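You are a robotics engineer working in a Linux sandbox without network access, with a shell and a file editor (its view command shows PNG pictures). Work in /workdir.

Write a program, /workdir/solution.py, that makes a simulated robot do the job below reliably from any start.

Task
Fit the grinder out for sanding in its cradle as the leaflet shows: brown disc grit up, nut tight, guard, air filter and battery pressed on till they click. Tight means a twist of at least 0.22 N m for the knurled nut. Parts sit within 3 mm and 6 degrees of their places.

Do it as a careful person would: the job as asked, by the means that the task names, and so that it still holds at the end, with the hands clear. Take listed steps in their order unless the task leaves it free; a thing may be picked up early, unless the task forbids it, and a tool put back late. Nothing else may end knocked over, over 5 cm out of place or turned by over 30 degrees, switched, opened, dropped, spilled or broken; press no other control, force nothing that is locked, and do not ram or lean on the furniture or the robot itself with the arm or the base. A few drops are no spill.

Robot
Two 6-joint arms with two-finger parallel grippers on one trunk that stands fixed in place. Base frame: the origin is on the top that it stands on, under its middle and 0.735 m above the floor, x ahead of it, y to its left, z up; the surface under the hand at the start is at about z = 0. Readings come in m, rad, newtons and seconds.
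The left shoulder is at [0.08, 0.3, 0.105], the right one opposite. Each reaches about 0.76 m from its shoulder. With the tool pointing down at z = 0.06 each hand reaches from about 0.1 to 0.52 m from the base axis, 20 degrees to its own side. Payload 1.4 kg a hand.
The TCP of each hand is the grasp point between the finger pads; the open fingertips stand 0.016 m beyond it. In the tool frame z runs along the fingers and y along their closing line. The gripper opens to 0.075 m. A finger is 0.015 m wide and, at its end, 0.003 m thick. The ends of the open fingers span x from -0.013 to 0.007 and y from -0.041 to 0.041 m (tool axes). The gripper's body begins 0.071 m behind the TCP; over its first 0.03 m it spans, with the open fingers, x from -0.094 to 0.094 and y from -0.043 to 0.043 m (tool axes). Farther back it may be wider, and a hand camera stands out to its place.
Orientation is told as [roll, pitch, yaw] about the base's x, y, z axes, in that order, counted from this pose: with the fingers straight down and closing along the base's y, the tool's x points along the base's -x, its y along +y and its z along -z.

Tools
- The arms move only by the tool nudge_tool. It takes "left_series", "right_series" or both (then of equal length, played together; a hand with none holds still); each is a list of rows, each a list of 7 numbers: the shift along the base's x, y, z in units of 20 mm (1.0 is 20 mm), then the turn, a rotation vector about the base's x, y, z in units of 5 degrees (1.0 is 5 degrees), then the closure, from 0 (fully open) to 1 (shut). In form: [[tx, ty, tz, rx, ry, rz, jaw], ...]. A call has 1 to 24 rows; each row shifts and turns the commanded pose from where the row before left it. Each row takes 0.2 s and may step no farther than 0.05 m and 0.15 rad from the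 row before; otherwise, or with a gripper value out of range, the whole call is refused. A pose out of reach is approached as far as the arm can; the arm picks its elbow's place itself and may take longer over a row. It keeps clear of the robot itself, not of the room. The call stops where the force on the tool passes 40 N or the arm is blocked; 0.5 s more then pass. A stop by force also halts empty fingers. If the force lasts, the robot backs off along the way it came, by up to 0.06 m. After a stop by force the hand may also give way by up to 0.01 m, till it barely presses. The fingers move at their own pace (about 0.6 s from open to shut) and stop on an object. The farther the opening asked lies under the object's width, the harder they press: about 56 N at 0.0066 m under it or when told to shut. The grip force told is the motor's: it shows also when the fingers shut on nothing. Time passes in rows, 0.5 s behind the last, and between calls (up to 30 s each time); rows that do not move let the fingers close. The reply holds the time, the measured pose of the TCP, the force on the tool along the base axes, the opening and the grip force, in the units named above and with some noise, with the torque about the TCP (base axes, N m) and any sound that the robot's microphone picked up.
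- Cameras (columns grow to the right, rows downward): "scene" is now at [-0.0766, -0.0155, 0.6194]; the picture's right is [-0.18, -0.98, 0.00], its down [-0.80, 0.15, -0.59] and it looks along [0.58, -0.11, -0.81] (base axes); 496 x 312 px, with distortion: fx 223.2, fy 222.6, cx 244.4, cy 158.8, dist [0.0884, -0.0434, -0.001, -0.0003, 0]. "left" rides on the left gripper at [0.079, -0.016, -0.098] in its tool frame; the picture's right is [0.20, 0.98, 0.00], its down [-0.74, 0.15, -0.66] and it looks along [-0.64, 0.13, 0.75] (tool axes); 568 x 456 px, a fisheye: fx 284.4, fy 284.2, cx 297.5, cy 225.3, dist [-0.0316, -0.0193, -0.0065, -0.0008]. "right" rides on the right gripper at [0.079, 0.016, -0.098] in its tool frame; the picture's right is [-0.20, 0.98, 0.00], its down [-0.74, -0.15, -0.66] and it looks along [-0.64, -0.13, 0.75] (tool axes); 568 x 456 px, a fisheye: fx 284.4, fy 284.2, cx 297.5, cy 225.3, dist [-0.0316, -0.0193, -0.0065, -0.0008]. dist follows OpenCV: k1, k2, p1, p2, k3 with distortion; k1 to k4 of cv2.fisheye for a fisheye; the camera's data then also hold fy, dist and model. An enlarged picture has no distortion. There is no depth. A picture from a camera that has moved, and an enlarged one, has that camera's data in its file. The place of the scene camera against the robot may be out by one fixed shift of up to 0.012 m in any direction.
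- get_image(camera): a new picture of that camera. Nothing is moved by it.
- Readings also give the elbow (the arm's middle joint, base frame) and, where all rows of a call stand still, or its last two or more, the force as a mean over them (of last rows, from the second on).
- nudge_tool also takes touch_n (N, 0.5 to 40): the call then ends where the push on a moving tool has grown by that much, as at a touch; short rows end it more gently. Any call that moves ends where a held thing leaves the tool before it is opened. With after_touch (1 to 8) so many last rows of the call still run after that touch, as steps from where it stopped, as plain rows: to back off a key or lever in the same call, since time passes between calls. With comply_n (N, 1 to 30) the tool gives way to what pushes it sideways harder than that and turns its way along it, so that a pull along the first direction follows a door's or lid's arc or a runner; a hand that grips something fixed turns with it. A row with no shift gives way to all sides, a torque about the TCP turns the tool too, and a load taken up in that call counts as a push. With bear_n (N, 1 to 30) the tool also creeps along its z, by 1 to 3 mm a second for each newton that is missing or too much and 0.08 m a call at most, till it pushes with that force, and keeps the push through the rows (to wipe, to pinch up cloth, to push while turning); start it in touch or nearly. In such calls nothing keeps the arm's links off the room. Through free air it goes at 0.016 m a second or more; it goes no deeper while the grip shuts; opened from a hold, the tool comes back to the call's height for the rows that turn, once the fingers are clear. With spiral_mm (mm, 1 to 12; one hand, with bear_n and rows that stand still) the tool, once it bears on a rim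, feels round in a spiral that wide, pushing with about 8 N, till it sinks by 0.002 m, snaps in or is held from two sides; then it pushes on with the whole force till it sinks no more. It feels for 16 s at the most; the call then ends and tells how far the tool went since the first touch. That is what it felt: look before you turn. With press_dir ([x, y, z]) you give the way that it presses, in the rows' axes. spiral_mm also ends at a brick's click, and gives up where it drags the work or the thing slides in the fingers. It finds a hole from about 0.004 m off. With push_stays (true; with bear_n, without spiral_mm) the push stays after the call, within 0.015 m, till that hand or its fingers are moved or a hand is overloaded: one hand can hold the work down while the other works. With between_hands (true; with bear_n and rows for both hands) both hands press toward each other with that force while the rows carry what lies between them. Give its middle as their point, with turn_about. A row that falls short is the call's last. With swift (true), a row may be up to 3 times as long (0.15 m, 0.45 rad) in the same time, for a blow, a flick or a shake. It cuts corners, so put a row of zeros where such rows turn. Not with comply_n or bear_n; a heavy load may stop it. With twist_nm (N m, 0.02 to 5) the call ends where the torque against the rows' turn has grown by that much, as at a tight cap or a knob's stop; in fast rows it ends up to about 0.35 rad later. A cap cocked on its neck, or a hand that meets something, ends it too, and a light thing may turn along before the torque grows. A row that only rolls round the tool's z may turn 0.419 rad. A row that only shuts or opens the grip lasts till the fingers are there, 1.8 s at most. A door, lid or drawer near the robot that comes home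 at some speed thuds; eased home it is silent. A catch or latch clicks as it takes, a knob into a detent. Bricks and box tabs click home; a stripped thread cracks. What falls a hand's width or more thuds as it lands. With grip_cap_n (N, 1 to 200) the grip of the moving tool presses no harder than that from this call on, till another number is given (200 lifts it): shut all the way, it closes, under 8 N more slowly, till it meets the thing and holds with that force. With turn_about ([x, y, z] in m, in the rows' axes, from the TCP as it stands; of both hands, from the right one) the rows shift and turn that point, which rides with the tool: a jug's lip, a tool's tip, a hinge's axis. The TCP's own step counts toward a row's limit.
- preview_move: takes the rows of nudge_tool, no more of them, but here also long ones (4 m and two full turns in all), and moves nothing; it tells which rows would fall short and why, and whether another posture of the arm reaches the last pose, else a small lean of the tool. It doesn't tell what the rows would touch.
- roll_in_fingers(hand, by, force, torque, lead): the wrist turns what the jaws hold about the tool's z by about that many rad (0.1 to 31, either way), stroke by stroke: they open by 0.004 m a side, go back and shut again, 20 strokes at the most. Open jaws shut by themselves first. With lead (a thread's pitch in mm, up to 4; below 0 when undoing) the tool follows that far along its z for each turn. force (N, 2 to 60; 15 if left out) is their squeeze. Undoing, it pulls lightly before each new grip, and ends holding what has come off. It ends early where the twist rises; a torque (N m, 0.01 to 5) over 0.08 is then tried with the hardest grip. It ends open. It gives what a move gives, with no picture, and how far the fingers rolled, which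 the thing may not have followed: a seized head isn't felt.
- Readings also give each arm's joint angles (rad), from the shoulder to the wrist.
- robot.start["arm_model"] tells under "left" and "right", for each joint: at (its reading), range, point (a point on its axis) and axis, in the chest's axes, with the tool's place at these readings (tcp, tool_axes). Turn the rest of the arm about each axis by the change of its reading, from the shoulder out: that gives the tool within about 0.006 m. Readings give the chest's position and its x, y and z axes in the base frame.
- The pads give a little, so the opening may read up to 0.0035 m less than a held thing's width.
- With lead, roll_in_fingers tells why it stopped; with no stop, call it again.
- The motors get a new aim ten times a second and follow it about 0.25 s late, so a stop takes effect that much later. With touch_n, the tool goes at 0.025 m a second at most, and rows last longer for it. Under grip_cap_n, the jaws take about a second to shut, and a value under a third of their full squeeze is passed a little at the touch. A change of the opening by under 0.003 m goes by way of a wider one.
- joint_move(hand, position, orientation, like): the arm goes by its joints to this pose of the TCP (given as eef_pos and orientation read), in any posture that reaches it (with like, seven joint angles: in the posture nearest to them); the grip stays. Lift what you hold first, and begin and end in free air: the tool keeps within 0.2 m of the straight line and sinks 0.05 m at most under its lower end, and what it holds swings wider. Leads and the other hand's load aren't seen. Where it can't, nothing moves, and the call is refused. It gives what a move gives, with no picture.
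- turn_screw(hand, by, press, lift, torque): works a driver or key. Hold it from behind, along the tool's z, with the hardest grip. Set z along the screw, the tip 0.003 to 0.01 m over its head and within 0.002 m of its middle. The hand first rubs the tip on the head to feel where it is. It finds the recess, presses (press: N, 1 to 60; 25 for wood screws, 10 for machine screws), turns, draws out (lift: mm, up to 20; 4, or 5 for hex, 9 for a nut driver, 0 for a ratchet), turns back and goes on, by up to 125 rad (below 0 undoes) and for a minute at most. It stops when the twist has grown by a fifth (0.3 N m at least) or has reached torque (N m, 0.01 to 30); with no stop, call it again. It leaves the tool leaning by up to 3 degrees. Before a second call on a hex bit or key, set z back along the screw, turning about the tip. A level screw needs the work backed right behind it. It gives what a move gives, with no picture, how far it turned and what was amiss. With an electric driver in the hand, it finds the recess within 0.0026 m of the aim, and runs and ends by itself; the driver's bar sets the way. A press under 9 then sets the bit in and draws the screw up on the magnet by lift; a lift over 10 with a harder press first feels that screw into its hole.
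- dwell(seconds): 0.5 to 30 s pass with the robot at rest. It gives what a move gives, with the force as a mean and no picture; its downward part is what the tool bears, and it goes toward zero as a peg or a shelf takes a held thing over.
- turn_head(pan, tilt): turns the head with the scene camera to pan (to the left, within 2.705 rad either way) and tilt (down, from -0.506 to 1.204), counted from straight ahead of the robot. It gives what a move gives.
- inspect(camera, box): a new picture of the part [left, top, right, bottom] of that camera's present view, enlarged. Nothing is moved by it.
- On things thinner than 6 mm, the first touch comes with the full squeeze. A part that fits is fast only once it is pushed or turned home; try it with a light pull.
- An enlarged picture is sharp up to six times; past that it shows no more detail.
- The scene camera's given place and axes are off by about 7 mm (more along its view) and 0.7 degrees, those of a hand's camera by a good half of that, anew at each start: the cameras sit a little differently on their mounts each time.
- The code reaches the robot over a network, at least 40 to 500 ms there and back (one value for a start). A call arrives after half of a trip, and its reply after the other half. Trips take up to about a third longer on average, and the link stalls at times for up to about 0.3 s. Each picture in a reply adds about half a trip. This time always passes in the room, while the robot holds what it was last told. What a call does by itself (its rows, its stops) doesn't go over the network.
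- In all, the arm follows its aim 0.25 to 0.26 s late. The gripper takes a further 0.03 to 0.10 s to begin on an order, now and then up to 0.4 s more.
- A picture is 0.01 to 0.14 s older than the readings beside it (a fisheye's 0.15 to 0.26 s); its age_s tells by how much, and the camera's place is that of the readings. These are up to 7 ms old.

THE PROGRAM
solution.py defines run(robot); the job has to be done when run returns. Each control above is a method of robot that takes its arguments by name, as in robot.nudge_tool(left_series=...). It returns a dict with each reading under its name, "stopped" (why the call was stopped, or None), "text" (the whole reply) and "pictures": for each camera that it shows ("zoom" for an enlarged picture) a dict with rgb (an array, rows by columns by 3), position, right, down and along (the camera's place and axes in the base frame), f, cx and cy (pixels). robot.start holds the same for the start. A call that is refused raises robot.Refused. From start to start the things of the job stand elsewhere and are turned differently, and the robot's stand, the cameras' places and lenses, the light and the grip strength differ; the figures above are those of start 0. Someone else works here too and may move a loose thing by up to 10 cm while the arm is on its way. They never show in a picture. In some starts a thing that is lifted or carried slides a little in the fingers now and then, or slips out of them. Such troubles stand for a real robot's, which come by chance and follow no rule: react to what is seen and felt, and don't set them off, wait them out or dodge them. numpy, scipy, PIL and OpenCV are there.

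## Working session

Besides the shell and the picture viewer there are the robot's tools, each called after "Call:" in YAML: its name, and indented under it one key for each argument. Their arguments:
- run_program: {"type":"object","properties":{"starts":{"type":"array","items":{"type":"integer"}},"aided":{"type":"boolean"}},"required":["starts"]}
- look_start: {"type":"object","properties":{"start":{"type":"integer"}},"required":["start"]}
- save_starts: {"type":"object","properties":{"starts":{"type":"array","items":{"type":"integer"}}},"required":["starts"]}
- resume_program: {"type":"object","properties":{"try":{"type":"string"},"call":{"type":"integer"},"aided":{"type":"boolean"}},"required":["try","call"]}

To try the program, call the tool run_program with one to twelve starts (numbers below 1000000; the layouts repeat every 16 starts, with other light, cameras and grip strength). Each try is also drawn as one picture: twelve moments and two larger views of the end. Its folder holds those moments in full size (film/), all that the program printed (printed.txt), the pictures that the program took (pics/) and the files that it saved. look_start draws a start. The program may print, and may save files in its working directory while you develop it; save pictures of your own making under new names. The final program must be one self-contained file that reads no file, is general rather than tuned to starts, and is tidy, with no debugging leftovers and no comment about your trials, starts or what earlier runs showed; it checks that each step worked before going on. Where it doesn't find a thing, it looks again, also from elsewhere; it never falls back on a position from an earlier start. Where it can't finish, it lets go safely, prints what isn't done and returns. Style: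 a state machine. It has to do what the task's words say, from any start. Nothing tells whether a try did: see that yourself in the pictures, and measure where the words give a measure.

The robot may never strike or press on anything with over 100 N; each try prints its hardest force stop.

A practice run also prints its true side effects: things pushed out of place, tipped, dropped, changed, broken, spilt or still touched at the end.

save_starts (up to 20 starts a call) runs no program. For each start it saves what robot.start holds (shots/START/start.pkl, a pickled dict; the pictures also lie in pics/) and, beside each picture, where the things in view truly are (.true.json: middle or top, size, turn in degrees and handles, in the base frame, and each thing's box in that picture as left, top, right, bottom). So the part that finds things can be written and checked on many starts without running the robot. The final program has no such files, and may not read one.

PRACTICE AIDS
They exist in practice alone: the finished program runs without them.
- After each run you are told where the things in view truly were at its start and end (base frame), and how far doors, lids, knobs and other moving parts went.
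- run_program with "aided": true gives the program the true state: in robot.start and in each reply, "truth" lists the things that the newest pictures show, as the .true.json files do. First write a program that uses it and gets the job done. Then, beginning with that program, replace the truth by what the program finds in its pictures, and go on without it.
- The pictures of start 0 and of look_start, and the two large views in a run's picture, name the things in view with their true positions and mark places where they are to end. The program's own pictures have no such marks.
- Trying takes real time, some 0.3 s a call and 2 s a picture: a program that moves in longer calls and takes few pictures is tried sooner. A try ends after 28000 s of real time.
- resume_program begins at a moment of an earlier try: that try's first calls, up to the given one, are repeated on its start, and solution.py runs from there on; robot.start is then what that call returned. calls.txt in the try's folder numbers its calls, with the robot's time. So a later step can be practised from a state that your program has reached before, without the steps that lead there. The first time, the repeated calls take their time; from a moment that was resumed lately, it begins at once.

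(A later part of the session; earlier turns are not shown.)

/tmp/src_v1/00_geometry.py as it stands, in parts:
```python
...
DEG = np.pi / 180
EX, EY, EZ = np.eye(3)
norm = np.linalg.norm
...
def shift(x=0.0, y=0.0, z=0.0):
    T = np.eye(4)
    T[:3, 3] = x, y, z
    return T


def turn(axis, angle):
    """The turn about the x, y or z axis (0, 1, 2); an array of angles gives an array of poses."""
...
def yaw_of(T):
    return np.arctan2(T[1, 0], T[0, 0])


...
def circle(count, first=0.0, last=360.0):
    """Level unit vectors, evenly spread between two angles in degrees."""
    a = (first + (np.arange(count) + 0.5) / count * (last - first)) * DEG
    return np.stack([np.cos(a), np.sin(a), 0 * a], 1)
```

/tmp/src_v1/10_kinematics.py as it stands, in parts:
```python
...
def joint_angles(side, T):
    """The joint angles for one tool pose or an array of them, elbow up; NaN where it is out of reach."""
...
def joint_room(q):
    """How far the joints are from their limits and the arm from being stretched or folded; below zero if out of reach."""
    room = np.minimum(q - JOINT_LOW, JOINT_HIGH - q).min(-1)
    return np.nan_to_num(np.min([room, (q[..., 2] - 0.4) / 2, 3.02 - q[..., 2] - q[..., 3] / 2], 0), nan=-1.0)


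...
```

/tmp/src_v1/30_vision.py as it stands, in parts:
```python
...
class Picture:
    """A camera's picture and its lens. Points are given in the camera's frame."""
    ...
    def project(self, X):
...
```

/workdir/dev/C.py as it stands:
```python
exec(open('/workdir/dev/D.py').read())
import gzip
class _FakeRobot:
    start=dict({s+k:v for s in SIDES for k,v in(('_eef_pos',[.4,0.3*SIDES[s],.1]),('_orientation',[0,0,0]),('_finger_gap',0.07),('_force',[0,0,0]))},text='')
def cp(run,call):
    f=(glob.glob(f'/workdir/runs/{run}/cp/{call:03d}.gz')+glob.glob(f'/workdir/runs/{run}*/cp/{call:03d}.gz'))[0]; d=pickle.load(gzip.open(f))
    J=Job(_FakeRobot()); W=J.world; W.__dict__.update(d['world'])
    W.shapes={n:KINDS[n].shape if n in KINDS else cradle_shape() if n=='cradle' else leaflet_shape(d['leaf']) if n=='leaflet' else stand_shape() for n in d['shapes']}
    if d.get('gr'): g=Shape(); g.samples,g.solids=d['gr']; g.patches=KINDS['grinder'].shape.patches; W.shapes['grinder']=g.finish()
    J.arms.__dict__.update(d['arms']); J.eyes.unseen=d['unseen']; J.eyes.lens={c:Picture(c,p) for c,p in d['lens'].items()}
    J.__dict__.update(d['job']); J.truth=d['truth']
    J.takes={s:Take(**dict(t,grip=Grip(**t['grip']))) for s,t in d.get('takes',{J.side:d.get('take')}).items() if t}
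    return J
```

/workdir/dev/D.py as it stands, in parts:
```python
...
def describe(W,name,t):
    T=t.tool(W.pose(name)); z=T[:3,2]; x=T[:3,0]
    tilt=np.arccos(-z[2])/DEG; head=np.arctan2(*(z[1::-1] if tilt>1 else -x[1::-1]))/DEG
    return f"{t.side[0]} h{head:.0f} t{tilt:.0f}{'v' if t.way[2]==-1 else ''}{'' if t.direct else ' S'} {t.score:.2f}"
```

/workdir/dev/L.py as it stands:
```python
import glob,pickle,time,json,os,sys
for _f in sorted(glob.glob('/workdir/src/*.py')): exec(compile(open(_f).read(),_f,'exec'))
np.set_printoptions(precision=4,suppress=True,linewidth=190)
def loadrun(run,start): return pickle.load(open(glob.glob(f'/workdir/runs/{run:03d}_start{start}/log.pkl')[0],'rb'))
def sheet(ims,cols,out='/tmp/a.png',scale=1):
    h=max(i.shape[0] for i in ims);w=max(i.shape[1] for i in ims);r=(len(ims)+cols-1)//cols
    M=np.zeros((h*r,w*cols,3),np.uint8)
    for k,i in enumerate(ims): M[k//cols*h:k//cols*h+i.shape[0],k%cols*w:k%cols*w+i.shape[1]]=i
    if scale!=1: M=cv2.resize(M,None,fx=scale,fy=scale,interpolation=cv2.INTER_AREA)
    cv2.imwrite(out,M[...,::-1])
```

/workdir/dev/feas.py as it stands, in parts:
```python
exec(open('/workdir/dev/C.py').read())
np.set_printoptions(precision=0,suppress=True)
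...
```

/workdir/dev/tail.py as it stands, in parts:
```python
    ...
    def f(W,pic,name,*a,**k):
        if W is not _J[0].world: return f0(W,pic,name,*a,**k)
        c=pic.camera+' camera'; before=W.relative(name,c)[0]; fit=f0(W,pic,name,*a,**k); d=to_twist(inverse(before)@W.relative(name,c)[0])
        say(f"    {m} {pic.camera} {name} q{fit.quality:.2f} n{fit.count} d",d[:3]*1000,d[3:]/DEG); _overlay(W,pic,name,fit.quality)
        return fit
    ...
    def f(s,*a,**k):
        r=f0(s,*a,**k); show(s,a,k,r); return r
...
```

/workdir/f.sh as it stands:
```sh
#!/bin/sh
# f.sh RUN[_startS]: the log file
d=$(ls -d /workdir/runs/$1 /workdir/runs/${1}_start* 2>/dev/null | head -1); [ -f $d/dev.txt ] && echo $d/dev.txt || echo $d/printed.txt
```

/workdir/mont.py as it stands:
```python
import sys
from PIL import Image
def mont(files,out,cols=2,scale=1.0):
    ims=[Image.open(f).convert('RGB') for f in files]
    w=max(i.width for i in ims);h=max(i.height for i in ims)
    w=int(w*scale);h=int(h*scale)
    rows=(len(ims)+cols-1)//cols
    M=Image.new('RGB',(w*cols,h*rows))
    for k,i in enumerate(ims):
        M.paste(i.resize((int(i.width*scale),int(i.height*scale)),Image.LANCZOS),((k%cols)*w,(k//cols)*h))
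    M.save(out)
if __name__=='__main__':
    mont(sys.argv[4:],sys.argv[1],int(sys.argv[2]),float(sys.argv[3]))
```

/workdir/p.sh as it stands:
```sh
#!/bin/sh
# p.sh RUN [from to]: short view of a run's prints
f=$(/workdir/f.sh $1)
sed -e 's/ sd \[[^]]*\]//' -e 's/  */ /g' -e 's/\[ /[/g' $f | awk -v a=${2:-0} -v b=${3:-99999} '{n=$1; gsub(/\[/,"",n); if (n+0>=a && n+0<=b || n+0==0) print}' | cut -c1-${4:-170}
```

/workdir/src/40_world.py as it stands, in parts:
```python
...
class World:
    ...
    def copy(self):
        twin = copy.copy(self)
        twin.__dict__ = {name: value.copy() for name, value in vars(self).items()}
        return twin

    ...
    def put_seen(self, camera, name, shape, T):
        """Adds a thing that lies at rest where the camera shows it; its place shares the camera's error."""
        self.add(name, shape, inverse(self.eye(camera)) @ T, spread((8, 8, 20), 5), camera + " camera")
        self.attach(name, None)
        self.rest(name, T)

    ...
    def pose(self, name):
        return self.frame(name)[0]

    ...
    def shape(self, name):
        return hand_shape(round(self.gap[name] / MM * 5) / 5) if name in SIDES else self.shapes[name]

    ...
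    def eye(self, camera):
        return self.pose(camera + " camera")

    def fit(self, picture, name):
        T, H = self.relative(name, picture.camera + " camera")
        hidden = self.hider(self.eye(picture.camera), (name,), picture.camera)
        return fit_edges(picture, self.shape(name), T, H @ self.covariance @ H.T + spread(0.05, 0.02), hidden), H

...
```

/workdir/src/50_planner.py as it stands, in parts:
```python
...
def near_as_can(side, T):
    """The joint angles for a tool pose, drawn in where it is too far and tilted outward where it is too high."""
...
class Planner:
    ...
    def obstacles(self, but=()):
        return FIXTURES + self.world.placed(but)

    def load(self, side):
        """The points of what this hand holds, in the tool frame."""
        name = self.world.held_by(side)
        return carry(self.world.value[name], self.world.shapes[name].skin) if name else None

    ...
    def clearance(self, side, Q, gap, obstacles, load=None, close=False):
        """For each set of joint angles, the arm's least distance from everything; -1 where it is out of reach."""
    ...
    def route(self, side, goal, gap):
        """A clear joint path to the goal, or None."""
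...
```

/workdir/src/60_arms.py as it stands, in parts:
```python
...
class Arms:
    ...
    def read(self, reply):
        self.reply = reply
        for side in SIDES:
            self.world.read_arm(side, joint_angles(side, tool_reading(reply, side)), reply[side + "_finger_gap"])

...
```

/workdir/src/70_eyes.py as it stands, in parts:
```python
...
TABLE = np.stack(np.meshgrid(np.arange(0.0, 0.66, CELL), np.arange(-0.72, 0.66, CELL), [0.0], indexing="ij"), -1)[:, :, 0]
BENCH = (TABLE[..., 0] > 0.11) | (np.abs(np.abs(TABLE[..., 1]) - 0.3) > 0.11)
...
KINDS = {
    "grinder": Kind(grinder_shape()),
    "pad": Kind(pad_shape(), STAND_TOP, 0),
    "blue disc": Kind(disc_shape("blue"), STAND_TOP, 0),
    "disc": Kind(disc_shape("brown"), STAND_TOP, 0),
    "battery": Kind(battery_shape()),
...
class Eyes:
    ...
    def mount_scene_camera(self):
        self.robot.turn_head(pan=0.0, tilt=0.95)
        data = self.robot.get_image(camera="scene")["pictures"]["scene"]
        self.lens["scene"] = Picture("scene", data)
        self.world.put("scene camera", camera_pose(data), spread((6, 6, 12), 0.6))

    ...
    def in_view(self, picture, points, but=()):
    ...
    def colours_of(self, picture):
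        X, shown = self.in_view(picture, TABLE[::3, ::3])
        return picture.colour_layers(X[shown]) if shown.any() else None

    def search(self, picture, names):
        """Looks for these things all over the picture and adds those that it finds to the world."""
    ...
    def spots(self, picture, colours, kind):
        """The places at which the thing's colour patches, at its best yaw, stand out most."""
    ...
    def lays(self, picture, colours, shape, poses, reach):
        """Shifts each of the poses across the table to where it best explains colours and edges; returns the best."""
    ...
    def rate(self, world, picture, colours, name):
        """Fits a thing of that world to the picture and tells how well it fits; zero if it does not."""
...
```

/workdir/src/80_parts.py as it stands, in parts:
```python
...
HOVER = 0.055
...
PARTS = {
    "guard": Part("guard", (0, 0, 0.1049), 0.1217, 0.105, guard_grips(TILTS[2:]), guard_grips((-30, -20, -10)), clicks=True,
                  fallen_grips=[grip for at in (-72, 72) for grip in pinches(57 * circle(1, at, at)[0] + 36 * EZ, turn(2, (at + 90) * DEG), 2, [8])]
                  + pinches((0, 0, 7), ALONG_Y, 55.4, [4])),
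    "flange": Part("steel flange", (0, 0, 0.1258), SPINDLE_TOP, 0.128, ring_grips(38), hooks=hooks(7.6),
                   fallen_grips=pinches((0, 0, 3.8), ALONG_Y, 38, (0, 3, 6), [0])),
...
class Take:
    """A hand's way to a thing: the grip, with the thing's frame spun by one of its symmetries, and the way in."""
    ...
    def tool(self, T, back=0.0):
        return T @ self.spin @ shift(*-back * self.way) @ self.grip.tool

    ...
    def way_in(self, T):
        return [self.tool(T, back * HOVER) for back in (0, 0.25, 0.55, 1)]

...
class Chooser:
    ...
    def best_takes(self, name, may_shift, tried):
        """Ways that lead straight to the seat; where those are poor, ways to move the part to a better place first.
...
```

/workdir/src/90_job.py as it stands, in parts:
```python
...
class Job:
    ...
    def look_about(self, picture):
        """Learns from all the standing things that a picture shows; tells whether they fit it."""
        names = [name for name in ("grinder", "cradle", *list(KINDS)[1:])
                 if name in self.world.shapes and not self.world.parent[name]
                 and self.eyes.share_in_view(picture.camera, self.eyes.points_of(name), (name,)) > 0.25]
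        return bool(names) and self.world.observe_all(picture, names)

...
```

```bash
cd /workdir && cat > /tmp/mv.py <<'EOF'
import pickle,glob,numpy as np,re,sys
for d in sorted(glob.glob('/workdir/runs/03[4578]_start*')):
    L=open(d+'/dev.txt').read().split('\n'); last={}
    for i,l in enumerate(L):
        m=re.search(r"== (\w+) \['(\w+)'\].*TRUE \[([^\]]*)\] z(\S+) tilt (\S+) yaw (\S+)",l)
        if not m: continue
        st,n,p,z,t,y=m.groups(); p=np.array(p.split(),float)
        if n in last and last[n][0] in('approach','close_in','find','take_stock') and st in('take_stock','close_in','approach') and np.linalg.norm(p-last[n][1])>8: print(d[-11:],int(d.split('start')[1])%16,n,last[n][0],last[n][1],last[n][2],'->',p,y,round(np.linalg.norm(p-last[n][1])),l[:12])
        last[n]=(st,p,y)
EOF
python3 /tmp/mv.py; cat dev/D.py | head -60
```

```text
034_start12 12 guard approach [ 280. -272.   27.] 137.0 -> [ 334. -267.   27.] 135.0 54 [ 13   47s] 
035_start38 6 guard approach [ 346. -379.   27.] -16.0 -> [ 372. -321.   27.] -10.0 64 [ 12   44s] 
035_start40 8 battery approach [ 515. -236.   50.] 176.0 -> [ 461. -294.   50.] 176.0 79 [236  817s] 
035_start41 9 nut close_in [ 433. -199.    7.] -1.0 -> [ 387. -229.    7.] -1.0 55 [182  602s] 
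035_start43 11 guard approach [ 213. -313.   27.] 72.0 -> [ 312. -314.   27.] 65.0 99 [ 12   58s] 
037_start57 9 nut close_in [ 434. -205.    7.] -1.0 -> [ 435. -270.    7.] 1.0 65 [197  877s] 
037_start58 10 guard close_in [195.  37.  27.] -19.0 -> [135.  51.  27.] -22.0 62 [ 52  296s] 
037_start64 0 guard close_in [ 282. -467.   27.] 73.0 -> [ 206. -519.   27.] 81.0 92 [ 20  157s] 
038_start67 3 nut approach [ 271. -275.    7.] 92.0 -> [ 210. -278.    7.] 87.0 61 [233  815s] 
038_start71 7 filter close_in [ 261. -116.   22.] -46.0 -> [ 188. -105.   22.] -44.0 74 [337 1230s] 
038_start89 9 guard close_in [ 198. -321.   27.] -17.0 -> [ 146. -364.   27.] -25.0 67 [ 47  341s] 
038_start97 1 guard close_in [ 255. -407.   27.] -100.0 -> [ 276. -456.   27.] -98.0 53 [ 36  193s] 
exec(open('/workdir/dev/L.py').read())
TN={'guard':'black guard','flange':'steel flange','nut':'knurled nut','pad':'red backing pad','disc':'brown sanding disc','blue disc':'blue sanding disc','filter':'orange air filter','battery':'battery pack'}
def survey(s):
    L=loadrun(7 if s<24 else 8,s); tr={}
    for n,k,d in L:
        for t in d.get('truth') or []: tr[t['name']]=t
    W=World(); last=[d for n,k,d in L if 'left_eef_pos' in d][-1]
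    for h in SIDES: W.read_arm(h,joint_angles(h,tool_reading(last,h)),last[h+'_finger_gap'])
    Z=[d['pictures']['zoom'] for n,k,d in L if n=='inspect']; pic=Picture.joined([Picture('scene',z) for z in Z])
    W.put('scene camera',camera_pose(Z[0]),spread((6,6,12),0.6))
    return W,pic,tr
def true_pose(tr,k):
    t=tr[TN[k]]; return shift(*t['centre'][:2],t['foot_top_z'][0])@turn(2,t['yaw']*DEG)@shift({'guard':-.0095,'battery':-.002}.get(k,0))
def overlay(W,pic,names,im=None,col=(0,255,0)):
    im=pic.rgb.copy() if im is None else im
    for n in names:
        T=W.relative(n,pic.camera+' camera')[0]
        u=pic.edges_of(W.shape(n),T,W.hider(W.eye(pic.camera),(n,),pic.camera))[0]
        for p in u: cv2.circle(im,tuple(int(round(v*16)) for v in p),12,col,-1,cv2.LINE_AA,4)
    return im
def crop(W,pic,im,X,r=70,k=3):
    u=pic.project(carry(inverse(W.eye(pic.camera)),np.array([X])))[0].astype(int)
    return cv2.resize(np.pad(im,((r,r),(r,r),(0,0)))[u[1]:u[1]+2*r,u[0]:u[0]+2*r],None,fx=k,fy=k,interpolation=cv2.INTER_CUBIC)
def layout(s,done=()):
    W,pic,tr=survey(s); W.joints={h:PARK.copy() for h in SIDES}
    for n in 'left','right': pass
    E=Eyes(None,W); X,shown=E.in_view(pic,TABLE[::3,::3]); E.find_leaflet(pic,pic.colour_layers(X[shown])['white'])
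    g=tr['cordless grinder']['centre']; G=shift(0.36,g[1]+0.096)@turn(2,-np.pi/2); C=spread(1,1)
    W.add('grinder',KINDS['grinder'].shape,G,C); W.add('cradle',cradle_shape(),G,C)
    for k in TN:
        T=true_pose(tr,k); W.add(k,KINDS[k].shape,T,C)
        if KINDS[k].level: W.add(k+' stand',stand_shape(),shift(*T[:2,3]),C)
    return W
def describe(W,name,t):
    T=t.tool(W.pose(name)); z=T[:3,2]; x=T[:3,0]
    tilt=np.arccos(-z[2])/DEG; head=np.arctan2(*(z[1::-1] if tilt>1 else -x[1::-1]))/DEG
    return f"{t.side[0]} h{head:.0f} t{tilt:.0f}{'v' if t.way[2]==-1 else ''}{'' if t.direct else ' S'} {t.score:.2f}"
```

```bash
cd /workdir && ls runs/038_start89/pics | sed -n 1,200p | grep png | tr '\n' ' ' | cut -c1-1500; ./p.sh 038_start89 45 90 150 | grep "guard" | head -30; python3 mont.py /tmp/a.png 4 0.7 $(for n in 045 047 052 063 073 076 084 089; do ls runs/038_start89/pics/${n}_*.png; done)
```

```text
000_left.png 000_right.png 000_scene.png 002_scene.png 006_zoom.png 007_zoom.png 008_zoom.png 009_zoom.png 010_zoom.png 011_zoom.png 014_right.png 019_left.png 023_right.png 027_left.png 031_right.png 035_right.png 037_zoom.png 057_right.png 061_right.png 063_zoom.png 066_zoom.png 069_left.png 073_zoom.png 074_zoom.png 075_zoom.png 076_zoom.png 077_zoom.png 078_zoom.png 082_left.png 088_right.png 094_left.png 098_left.png 100_left.png 104_left.png 108_left.png 111_zoom.png 113_right.png 116_zoom.png 118_right.png 120_zoom.png 121_zoom.png 122_zoom.png 123_zoom.png 124_zoom.png 125_zoom.png 130_left.png 135_left.png 140_right.png 144_left.png 148_zoom.png 150_right.png 154_left.png 158_zoom.png 159_zoom.png 160_zoom.png 161_zoom.png 162_zoom.png 163_zoom.png 
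[0 0s] == survey ['guard'] left TRUE [198. -321. 27.] z0 tilt 0 yaw -17.0 gap 74.8 F [0.1 0.1 0. ]
[45 336s] about right True battery:0.72/53 guard:0.81/193 filter:0.71/66 nut:0.74/124 d [0.7 1.5 0.2] [-0.1 0.7 0.9]
[45 336s] track right guard q0.82 n193 d [-0.1 0.1 0.2] [-0.1 0. 0.1]
[45 336s] == close_in ['guard'] right TRUE [198. -321. 27.] z0 tilt 0 yaw -17.0 gap 24.2 F [-0.8 -1.1 1.9]
[47 341s] track right guard q0.09 n205 d [0. 0. 0.] [0. 0. 0.]
[47 341s] SETBACK the guard is no longer where it was
[47 341s] == take_stock ['guard'] right TRUE [146. -364. 27.] z0 tilt 0 yaw -25.0 gap 24.2 F [-0.4 -1.1 1.9]
[47 341s] == find ['guard'] right TRUE [146. -364. 27.] z0 tilt 0 yaw -25.0 gap 24.2 F [-0.4 -1.1 1.9]
[84 677s] observe left guard q0.82 n210 d [-4.7 8.7 2.9] [0.9 -0. 0.8]
[84 677s] == approach ['guard'] left TRUE [146. -364. 27.] z0 tilt 0 yaw -25.0 gap 74.8 F [-2.2 8.5 -3.9]
[84 681s] SETBACK the guard cannot be gripped where it lies
[84 681s] == take_stock ['guard'] left TRUE [146. -364. 27.] z0 tilt 0 yaw -25.0 gap 74.8 F [-2.2 8.5 -3.9]
[84 681s] == find ['guard'] left TRUE [146. -364. 27.] z0 tilt 0 yaw -25.0 gap 74.8 F [-2.2 8.5 -3.9]
[89 695s] observe right guard q0.75 n200 d [-0.2 0.9 0.9] [-0.4 0.5 5. ]
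[89 695s] == approach ['guard'] right TRUE [146. -364. 27.] z0 tilt 0 yaw -25.0 gap 74.9 F [-1.2 1.7 -3.8]
[89 698s] SETBACK the guard cannot be gripped where it lies
[89 698s] == take_stock ['guard'] right TRUE [146. -364. 27.] z0 tilt 0 yaw -25.0 gap 74.9 F [-1.2 1.7 -3.8]
[89 698s] == find ['guard'] right TRUE [146. -364. 27.] z0 tilt 0 yaw -25.0 gap 74.9 F [-1.2 1.7 -3.8]ls: cannot access 'runs/038_start89/pics/045_*.png': No such file or directory
ls: cannot access 'runs/038_start89/pics/047_*.png': No such file or directory
ls: cannot access 'runs/038_start89/pics/052_*.png': No such file or directory
ls: cannot access 'runs/038_start89/pics/084_*.png': No such file or directory
ls: cannot access 'runs/038_start89/pics/089_*.png': No such file or directory
```

View /tmp/a.png

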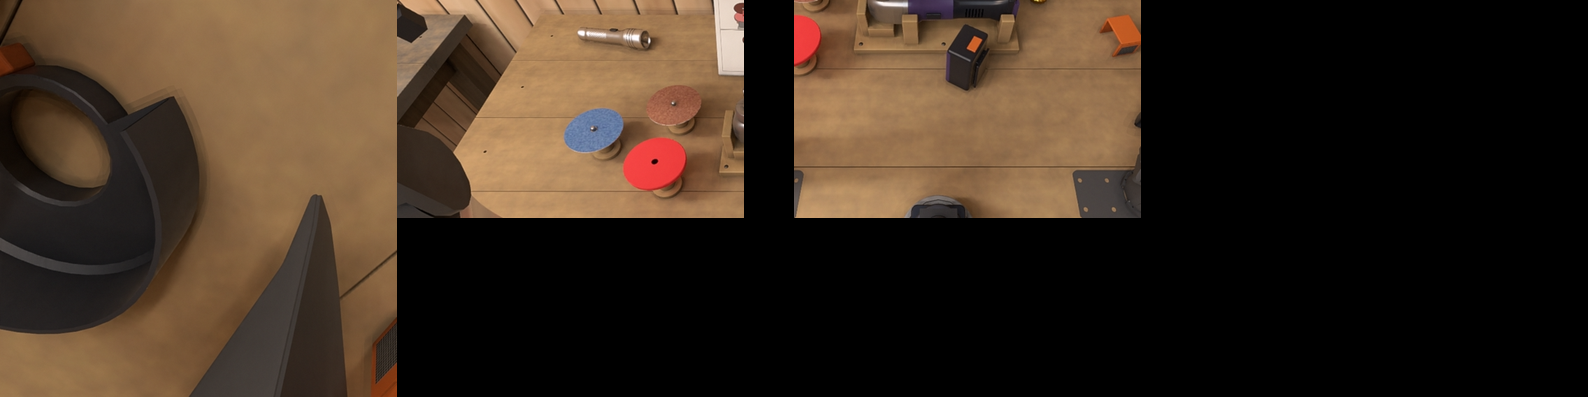

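```bash
cd /workdir && cat > /tmp/pp.py <<'EOF'
import pickle,sys,cv2,numpy as np
run=sys.argv[1]; a,b=int(sys.argv[2]),int(sys.argv[3]); kinds=sys.argv[4].split(',') if len(sys.argv)>4 else ['get_image','inspect']
L=pickle.load(open(f'/workdir/runs/{run}/log.pkl','rb')); ims=[]
for i in range(a,min(b+1,len(L))):
    n,kw,r=L[i]
    if n in kinds:
        for c,p in r['pictures'].items():
            im=cv2.resize(p['rgb'],(400,int(400*p['rgb'].shape[0]/p['rgb'].shape[1])),interpolation=cv2.INTER_AREA); im=np.pad(im,((0,max(0,330-im.shape[0])),(0,0),(0,0)))[:330].copy()
            cv2.putText(im,f"{i} {kw.get('camera')}",(3,15),0,0.55,(255,255,0),2); ims.append(im)
while len(ims)%4: ims.append(ims[0]*0)
cv2.imwrite('/tmp/a.png',np.vstack([np.hstack(ims[k:k+4]) for k in range(0,len(ims),4)])[...,::-1])
EOF
python3 /tmp/pp.py 038_start89 44 90 get_image; cp /tmp/pp.py dev/pp.py
```

```text
(no output)
```

View /tmp/a.png

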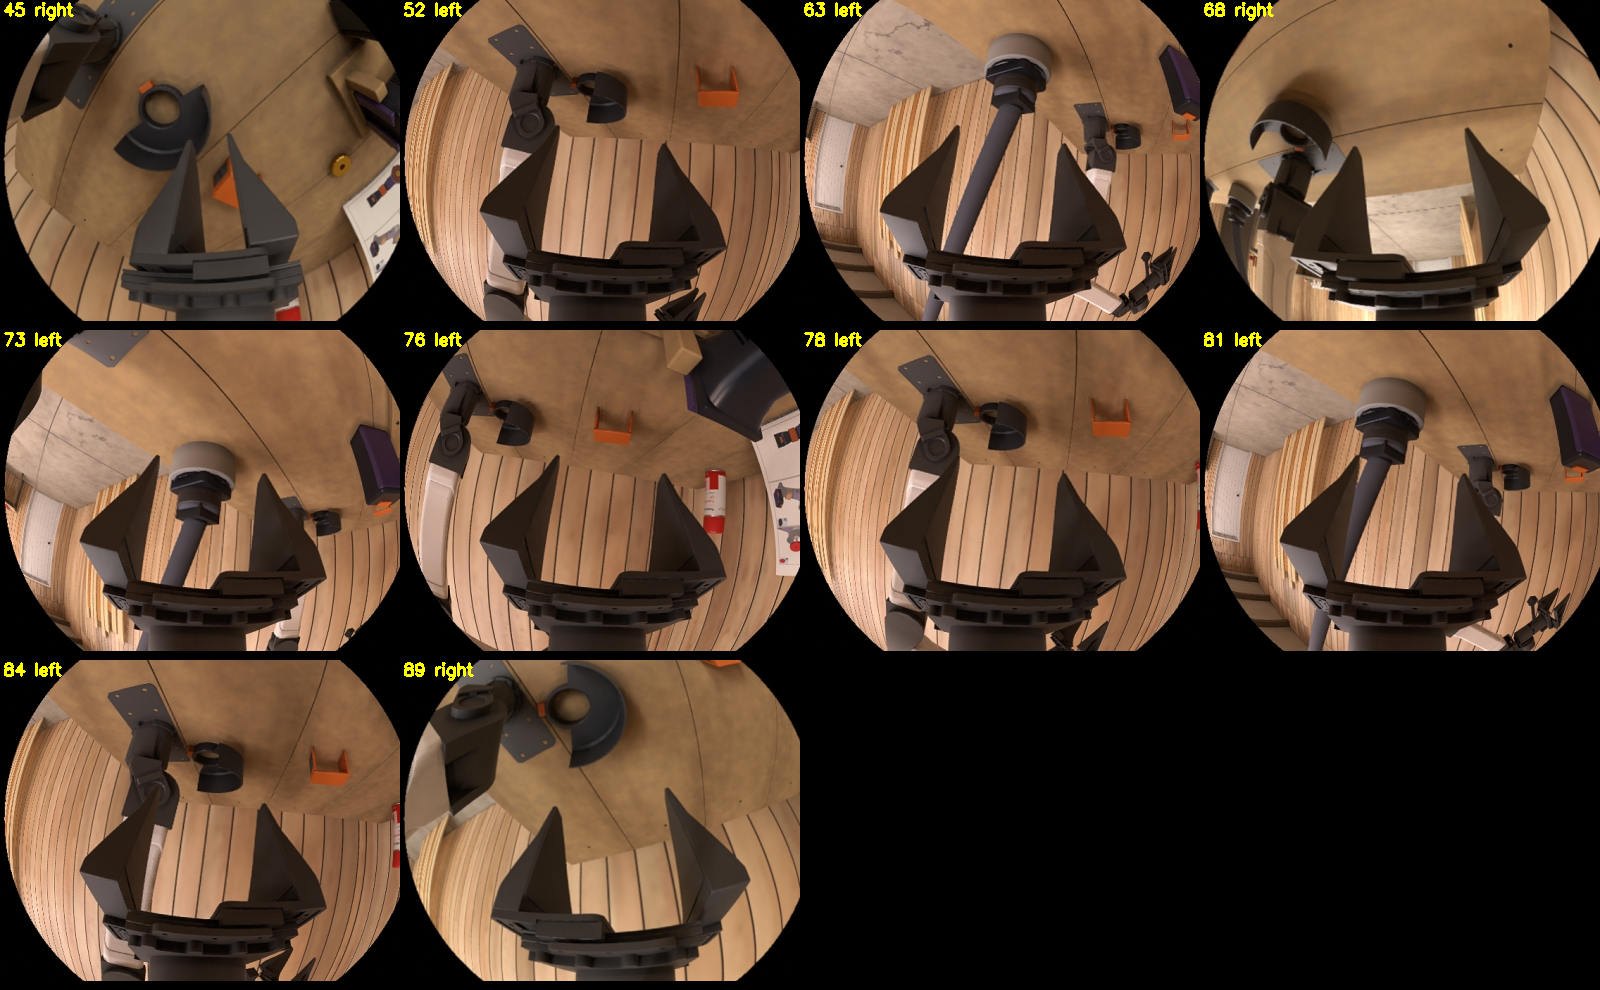

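```bash
cd /workdir && grep -n "def arm_foot_shape" -A22 src/20_shapes.py; grep -n "LINK_BALLS" -B1 -A14 src/20_shapes.py | head -70; grep -n "def guard_shape" -A24 src/20_shapes.py; cat dev/L.py
```

```text
362:def arm_foot_shape():
363-    s = Shape()
364-    s.block((-50, -105, 0), (45, 105, 8))
365-    s.drum((45, 0), (45, 70))
366-    return s.finish()
367-
368-
369-def leaflet_shape(width):
370-    """Origin in the middle of its foot, x toward its back."""
371-    s = Shape()
372-    s.solid([(x, y, z) for x, z in ((0, 0), (0, 15), (85, 275), (200, 275), (200, 0)) for y in (-width / 2, width / 2)])
373-    return s.finish()
374-
375-
327-# Balls (x, y, z, radius) that cover the links, by the index of their frames.
328:LINK_BALLS = {link: np.array(balls) * MM for link, balls in {
329-    1: row_of_balls((0, 0, 0), (0, 0, 264), 50, 7),
330-    2: row_of_balls((0, 0, 10), (50, 0, 60), 48, 2) + row_of_balls((90, 0, 60), (215, 0, 60), 40, 5),
331-    3: row_of_balls((0, -14, 0), (0, 14, 0), 36, 2) + row_of_balls((35, 0, 45), (74, 0, 65), 42, 2),
332-    4: row_of_balls((-15, 0, 0), (55, 0, 0), 34, 4),
333-}.items()}
334-
335-
336-def arm_balls(side, q):
337-    frames = link_frames(side, q)
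338:    return np.vstack([np.c_[carry(frames[link], balls[:, :3]), balls[:, 3]] for link, balls in LINK_BALLS.items()])
339-
340-
341-@lru_cache(maxsize=64)
342-def hand_balls(side, gap):
343-    """Points on the fingers and balls that cover the rest of the hand and its camera, in the tool frame."""
344-    balls = []
345-    for sign, z in product((-1, 1), (16, 11, 5, -3, -13, -25, -37, -48, -62)):
346-        front, back, thick = (np.interp(-z, (-16, 0, 13, 37, 48), values) for values in
347-                              ((5.2, 6, 6.7, 8, 9), (-5.8, -19.6, -30, -50, -91), (3.1, 5.4, 7.2, 16, 21)))
348-        across = np.linspace(back, front, 2 if z > 5 else 3 if z > -48 else 4)
349-        balls += [(x, sign * (gap / 2 + y), z, 0) for x in across for y in (0, thick)]
350-    balls += [(x, y, -85, 19) for x in (-78, -52, -26, 0) for y in (-30, -10, 10, 30)]
351-    camera = (87, -17 * SIDES[side], -108)
352-    balls += row_of_balls((-10, 0, -127), camera, 13, 7) + [(*camera, 24)]
183:def guard_shape():
184-    """Origin in the middle of the ring's underside, x toward the shield."""
185-    s, half = Shape(), (-90, 90)
186-    s.arc(23, 14.7, (0, 1), (-1, 0), kind=OUTLINE)
187-    s.arc(23, 0, (0, -1), (-1, 0), kind=OUTLINE)
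188-    s.arc(27.7, 14.7, (0, 1), (1, 0), kind=OUTLINE, span=(90, 270))
189-    s.arc(27.7, 0, (0, -1), (1, 0))
190-    s.rod((0, 0, 1), (0, 0, 13.7), 27.7)
191-    for R, z, first, second in ((58, 53.4, (0, 1), (1, 0)), (56, 53.4, (0, 1), (-1, 0)),
192-                                (58, 17.4, (1, -1), (1, 0)), (54.2, 13.6, (0, -1), (1, -1))):
193-        s.arc(R, z, first, second, kind=OUTLINE, span=half)
194-    s.rod((0, 0, 17.4), (0, 0, 52.4), 58, EX)
195-    for side in (-1, 1):
196-        s.line((0, side * 58, 17.4), (0, side * 58, 53.4), side * EY, -EX, kind=OUTLINE)
197-        s.line((0, side * 56, 17.4), (0, side * 56, 53.4), -side * EY, -EX, kind=OUTLINE)
198-        s.line((0, side * 27.7, 14.7), (0, side * 53, 14.7), EZ, -EX, kind=OUTLINE)
199-        s.line((0, side * 27.7, 13.6), (0, side * 53, 13.6), -EZ, -EX, kind=OUTLINE)
200-    for radii, heights, first, last, count in (((23.3, 27.7), (0, 14.7), 0, 360, 12), ((27, 55), (13.4, 14.9), *half, 6),
201-                                               ((56.3, 58), (16, 53.4), *half, 12)):
202-        angles = np.linspace(first, last, count + 1) * DEG
203-        for pair in zip(angles, angles[1:]):
204-            s.solid([(r * np.cos(a), r * np.sin(a), z) for r, a, z in product(radii, pair, heights)])
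205-    s.box((-35.9, -7.9, 0.8), (-27.3, 7.9, 14.4), 1.0, OUTLINE)
206-    s.patch("dark", np.vstack([R * circle(12, -80, 80) + z * EZ for R, z in ((57, 45), (57, 25), (40, 14))]))
207-    s.patch("orange", lattice((-33, -30), (-4, 0, 4), (7, 13)))
import glob,pickle,time,json,os,sys
for _f in sorted(glob.glob('/workdir/src/*.py')): exec(compile(open(_f).read(),_f,'exec'))
np.set_printoptions(precision=4,suppress=True,linewidth=190)
def loadrun(run,start): return pickle.load(open(glob.glob(f'/workdir/runs/{run:03d}_start{start}/log.pkl')[0],'rb'))
def sheet(ims,cols,out='/tmp/a.png',scale=1):
    h=max(i.shape[0] for i in ims);w=max(i.shape[1] for i in ims);r=(len(ims)+cols-1)//cols
    M=np.zeros((h*r,w*cols,3),np.uint8)
    for k,i in enumerate(ims): M[k//cols*h:k//cols*h+i.shape[0],k%cols*w:k%cols*w+i.shape[1]]=i
    if scale!=1: M=cv2.resize(M,None,fx=scale,fy=scale,interpolation=cv2.INTER_AREA)
    cv2.imwrite(out,M[...,::-1])
```

```bash
cd /workdir && cat > /tmp/t.py <<'EOF'
exec(open('/workdir/dev/C.py').read())
np.set_printoptions(precision=2,suppress=True,linewidth=200)
J=cp('038_start89',47); W=J.world; E=J.eyes
L=pickle.load(open('/workdir/runs/038_start89/log.pkl','rb'))
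def upto(i):
    for k in range(47,i+1):
        if 'left_eef_pos' in L[k][2]: J.arms.read(L[k][2])
for i in (52,):
    upto(i); cam=L[i][1]['camera']; pic=Picture(cam,L[i][2]['pictures'][cam]); J.look_about(pic)
    col=E.colours_of(pic); kind=KINDS['guard']
    sp=E.spots(pic,col,kind); print(np.array(sp)*1000)
    for spot in sp:
        for sc,T in E.lays(pic,col,kind.shape,shift(*spot[:2],0)@turn(2,kind.yaws),0.014)[:3]:
            tw=W.copy(); tw.put_seen(cam,'guard',kind.shape,T); r=E.rate(tw,pic,col,'guard'); f=tw.fit(pic,'guard')[0]; print(spot*1000,round(sc,2),T[:2,3]*1000,round(yaw_of(T)/DEG),r,f.quality,f.count)
    X,shown=E.in_view(pic,TABLE); im=pic.rgb.copy()
    for u in pic.project(X[shown&BENCH])[::3]: cv2.circle(im,tuple(int(v) for v in u),0,(0,255,0),-1)
    cv2.imwrite('/tmp/a.png',cv2.resize(np.hstack([im,np.repeat((col['black']*255).astype(np.uint8)[...,None],3,2)])[...,::-1],None,fx=1.4,fy=1.4))
J=cp('038_start89',89); W=J.world; T=W.pose('guard'); print(T[:3,3]*1000,yaw_of(T)/DEG)
for nm,grips in (('grips',PARTS['guard'].grips),('spare',PARTS['guard'].spare_grips),('fallen',PARTS['guard'].fallen_grips)):
    tools=np.array([T@g.tool for g in grips]); Q=joint_angles('right',tools); room=joint_room(Q)
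    cl=J.planner.clearance('right',Q,0.024,J.planner.obstacles(('guard',)),close=True)
    for k in np.argsort(-room)[:8]: print(nm,k,Q[k],room[k].round(2),(cl[k]*1000).round(1))
EOF
python3 /tmp/t.py
```

```text
[]Traceback (most recent call last):
  File "/tmp/t.py", line 17, in <module>
    cv2.imwrite('/tmp/a.png',cv2.resize(np.hstack([im,np.repeat((col['black']*255).astype(np.uint8)[...,None],3,2)])[...,::-1],None,fx=1.4,fy=1.4))
                                                                 ~~~^^^^^^^^^
KeyError: 'black'
```

View /tmp/a.png

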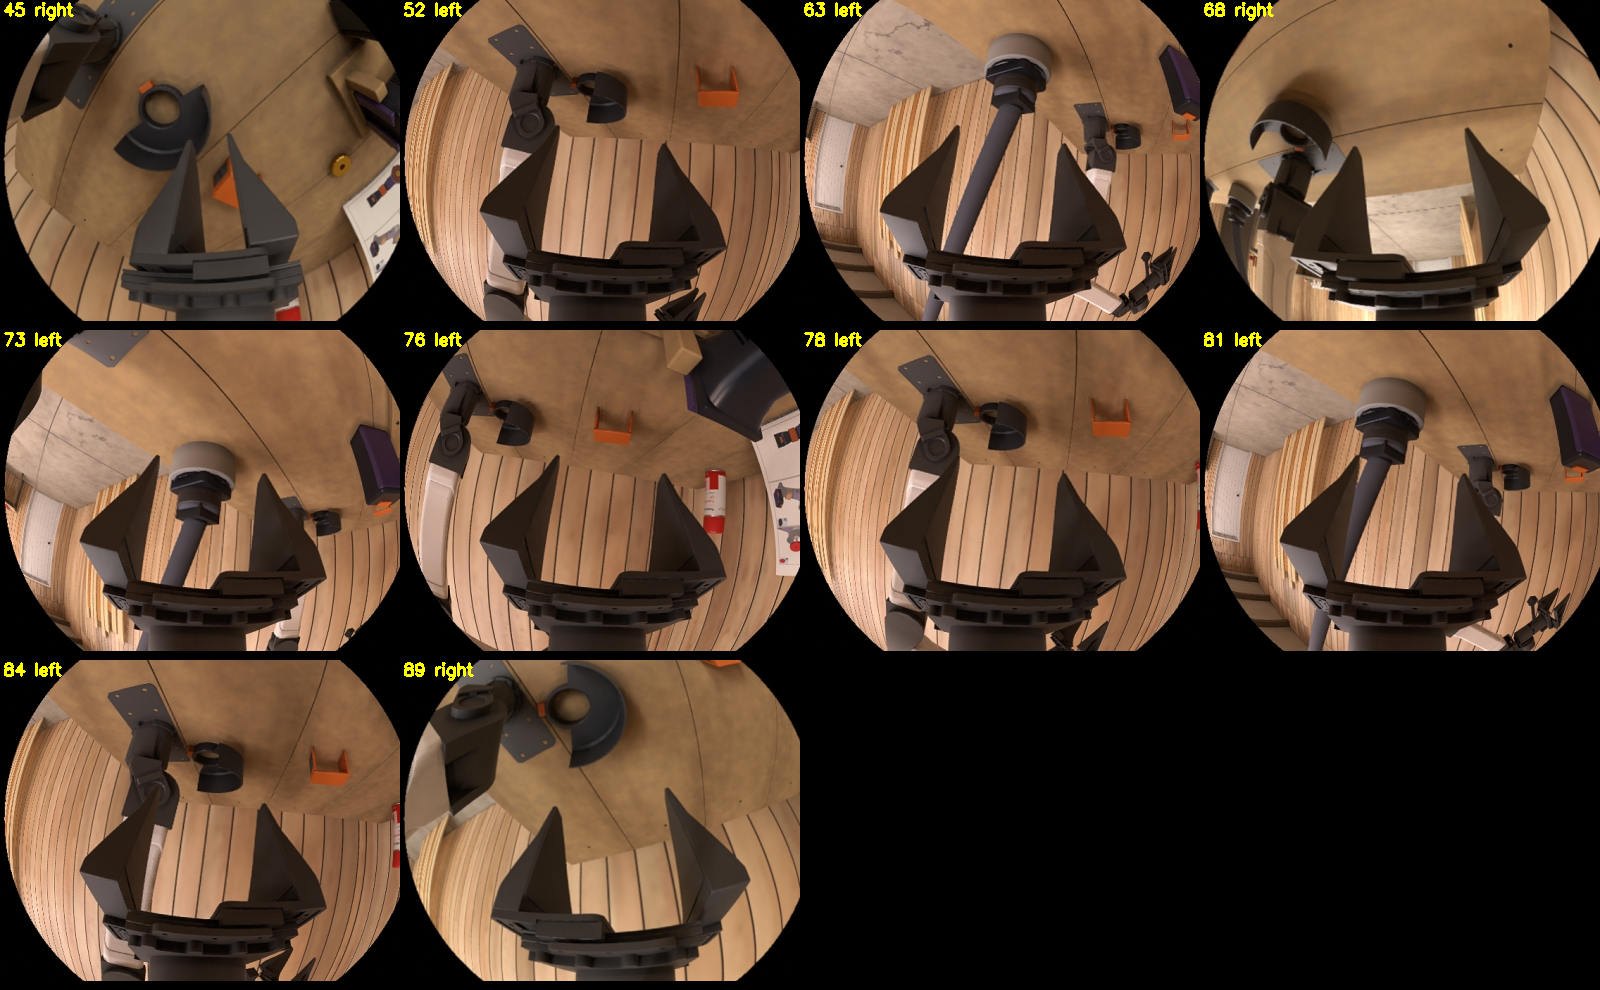

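```bash
cd /workdir && sed -i "s/col\['black'\]/col['dark']/" /tmp/t.py && python3 /tmp/t.py; grep -n "s.patch\|\.patch(" src/20_shapes.py | cut -c1-150; sed -n 296,326p src/20_shapes.py; sed -n 350,362p src/20_shapes.py
```

```text
[]
[ 128.76 -362.89    0.08] -25.07602924069714
grips 21 [-0.74 -0.39  2.44  1.09  1.57 -0.93] 0.03 -1000.0
grips 70 [-0.75 -0.39  2.44  1.09  1.57  0.95] 0.03 -1000.0
grips 84 [-0.61 -0.4   2.45  1.09  1.57  0.77] 0.03 -1000.0
grips 35 [-0.6  -0.4   2.45  1.09  1.57 -1.11] 0.03 -1000.0
grips 7 [-0.87 -0.4   2.45  1.09  1.57 -0.75] 0.02 -1000.0
grips 56 [-0.88 -0.4   2.45  1.09  1.57  1.13] 0.02 -1000.0
grips 98 [-0.48 -0.42  2.46  1.1   1.57  0.59] 0.01 -1000.0
grips 49 [-0.47 -0.42  2.46  1.1   1.57 -1.29] 0.0 -1000.0
spare 3 [-0.63  0.1   2.26  1.25  1.82 -0.45] 0.14 24.2
spare 36 [-0.86  0.1   2.26  1.25  1.32  0.46] 0.14 25.0
spare 42 [-0.68  0.11  2.25  1.27  1.38  0.34] 0.13 25.0
spare 9 [-0.44  0.07  2.29  1.22  1.87 -0.56] 0.12 25.0
spare 30 [-1.05  0.07  2.29  1.22  1.27  0.58] 0.12 25.0
spare 48 [-0.49  0.1   2.26  1.29  1.44  0.23] 0.11 20.8
spare 37 [-0.8  -0.07  2.32  1.19  1.39  0.55] 0.1 25.0
spare 4 [-0.69 -0.07  2.32  1.19  1.76 -0.53] 0.1 25.0
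fallen 42 [-0.57  0.37  2.17  1.34  1.89 -0.33] 0.18 24.6
fallen 138 [-0.55  0.44  2.22  1.27  1.65 -0.08] 0.16 -9.4
fallen 55 [-0.52  0.38  2.17  1.37  1.41  0.17] 0.16 5.8
fallen 136 [-0.54  0.7   2.09  1.39  1.66 -0.05] 0.14 -75.7
fallen 44 [-0.63  0.11  2.27  1.23  1.82 -0.45] 0.14 24.0
fallen 53 [-0.49  0.11  2.28  1.27  1.44  0.23] 0.11 20.6
fallen 140 [-0.57  0.15  2.36  1.16  1.64 -0.11] 0.09 -15.1
fallen 46 [-0.72 -0.15  2.37  1.14  1.72 -0.58] 0.08 25.0
163:    s.patch("purple", lattice(range(48, 112, 8), (-14, 0, 14), (88, 96)))
164:    s.patch("dark", lattice(range(125, 200, 10), (-10, 10), (70, 90)) + lattice([2], range(60, 130, 8), [74]))
165:    s.patch("grey", lattice((-12, 0, 12, 24), (-14, 0, 14), (80, 98)))
206:    s.patch("dark", np.vstack([R * circle(12, -80, 80) + z * EZ for R, z in ((57, 45), (57, 25), (40, 14))]))
207:    s.patch("orange", lattice((-33, -30), (-4, 0, 4), (7, 13)))
219:    s.patch("grey", np.vstack([R * circle(12) + 7.6 * EZ for R in (9, 15)]))
233:    s.patch("gold", np.vstack([R * circle(12) + z * EZ for R, z in ((9, 14), (15, 14), (16, 6))]))
247:    s.patch("red", np.vstack([R * circle(16) + 17 * EZ for R in (20, 44)]), EZ)
248:    s.patch("dark", np.vstack([R * circle(16) + 8 * EZ for R in (20, 38)]), -EZ)
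249:    s.patch("red", 48 * circle(16) + 11.5 * EZ, -EZ)
258:        s.patch(paint, np.vstack([R * circle(16) + 0.5 * EZ for R in (20, 44)]), facing)
278:    s.patch("orange", lattice((-17, -6, 6, 17), (-25, -12, 0, 12, 25), [44]) + lattice((-18, 18), (-27, 27), (8, 25)))
291:    s.patch("dark", lattice((-11, 22), (-26, 26), (8, 35, 62, 90)) + lattice((8, 16), (-20, 0, 20), [98]))
292:    s.patch("orange", lattice((-9, -3), (-8, 0, 8), [100]), EZ)
293:    s.patch("purple", lattice([27], (-20, 0, 20), (15, 50, 85)), EX)

@lru_cache(maxsize=64)
def hand_shape(gap):
    """In the tool frame, with the fingers this many mm apart."""
    s, outlines = Shape(2.5), ((5.2, 3.1, 16), (6.7, 7.2, -13), (8.5, 19.9, -47.5))
    back = ((-5.8, 0.6, 16), (-19.6, 0.6, 0), (-57.6, 2.3, -48))
    for sign in (-1, 1):
        def at(x, y, z):
            return np.array([x, sign * (gap / 2 + y), z])

        inward, front = -sign * EY, [at(*p) for p in outlines]
        s.line(at(5.2, 0.6, 15), at(8.1, 0.6, -40), EX, inward, kind=OUTLINE)
        s.line(at(5.2, 0.6, 16), at(*back[0]), EZ, inward, kind=OUTLINE)
        s.line(at(5.2, 1.1, 16), at(5.2, 2.6, 16), EZ, EX, kind=OUTLINE)
        for k, (A, B) in enumerate(zip(front, front[1:])):
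            s.line(A, B, EX, sign * np.cross(A - B, EX), kind=OUTLINE)
            s.line(at(*back[k]), at(*back[k + 1]), inward, EZ - 1.2 * EX, kind=OUTLINE)
        s.solid([at(x, y, z) for z, xs, thick in ((16, (-5.8, 5.2), 3.1), (0, (-19.6, 6), 5.4), (-13, (-30, 6.7), 7.2))
                 for x in xs for y in (0.4, thick)])
        s.solid([at(x, y, z) for z, xs, thick in ((-13, (-30, 6.7), 7.2), (-48, (-58, 8.5), 20))
                 for x in xs for y in (0.4, thick)])
        s.solid([at(x, y, z) for x, z, thick in ((-50, -37, 3), (-82, -48, 3), (-50, -48, 12)) for y in (0.4, thick)])
        s.solid([at(x, y, z) for x, y, z in product((-91, 9), (0.4, 21), (-48, -70))])
    s.block((-94, -45, -101), (12, 45, -68))
    return s.finish()


def row_of_balls(A, B, radius, count):
    return [(*p, radius) for p in np.linspace(A, B, count)]


    balls += [(x, y, -85, 19) for x in (-78, -52, -26, 0) for y in (-30, -10, 10, 30)]
    camera = (87, -17 * SIDES[side], -108)
    balls += row_of_balls((-10, 0, -127), camera, 13, 7) + [(*camera, 24)]
    return np.array(balls) * MM


def pillar_shape(radius, height):
    s = Shape()
    s.drum((radius, 0), (radius, height))
    return s.finish()


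def arm_foot_shape():
```

```bash
cd /workdir && cat > /tmp/t.py <<'EOF'
exec(open('/workdir/dev/C.py').read())
np.set_printoptions(precision=2,suppress=True,linewidth=200)
J=cp('038_start89',89); W=J.world
if 'guard' not in W.shapes: W.shapes['guard']=KINDS['guard'].shape
T=W.pose('guard'); print(T[:3,3]*1000,yaw_of(T)/DEG)
takes=J.chooser.best_takes('guard',True,[]); print(len(takes))
for t in takes[:10]:
    Q=joint_angles(t.side,np.array(t.way_in(T))); lo=near_as_can(t.side,shift(z=0.02)@t.tool(T,HOVER))
    print(describe(W,'guard',t),round(t.ease,2),joint_room(Q),lo,joint_room(lo),J.planner.clearance(t.side,lo[None],t.grip.opening,J.planner.obstacles()),J.planner.route(t.side,lo,t.grip.opening) is not None)
g=PARTS['guard'].spare_grips[3]
for way in (g.tool[:3,2],-EZ):
    t=Take('right',g,np.eye(4),way,0,False); Q=joint_angles('right',np.array(t.way_in(T))); print(Q,joint_room(Q),J.planner.clearance('right',Q,0.024,J.planner.obstacles(),close=True))
EOF
python3 /tmp/t.py
```

```text
[ 128.76 -362.89    0.08] -25.07602924069714
0
[[-0.63  0.1   2.26  1.25  1.82 -0.45]
 [-0.61  0.1   2.2   1.31  1.81 -0.43]
 [-0.6   0.1   2.14  1.38  1.8  -0.42]
 [-0.58  0.11  2.04  1.47  1.79 -0.4 ]] [0.14 0.16 0.16 0.06] [-0.    0.    0.02 -1.  ]
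[[-0.63  0.1   2.26  1.25  1.82 -0.45]
 [-0.63  0.07  2.22  1.31  1.82 -0.45]
 [-0.63  0.04  2.18  1.38  1.82 -0.45]
 [-0.63  0.01  2.11  1.49  1.82 -0.45]] [0.14 0.14 0.14 0.05] [-0.    0.01  0.02 -1.  ]
```

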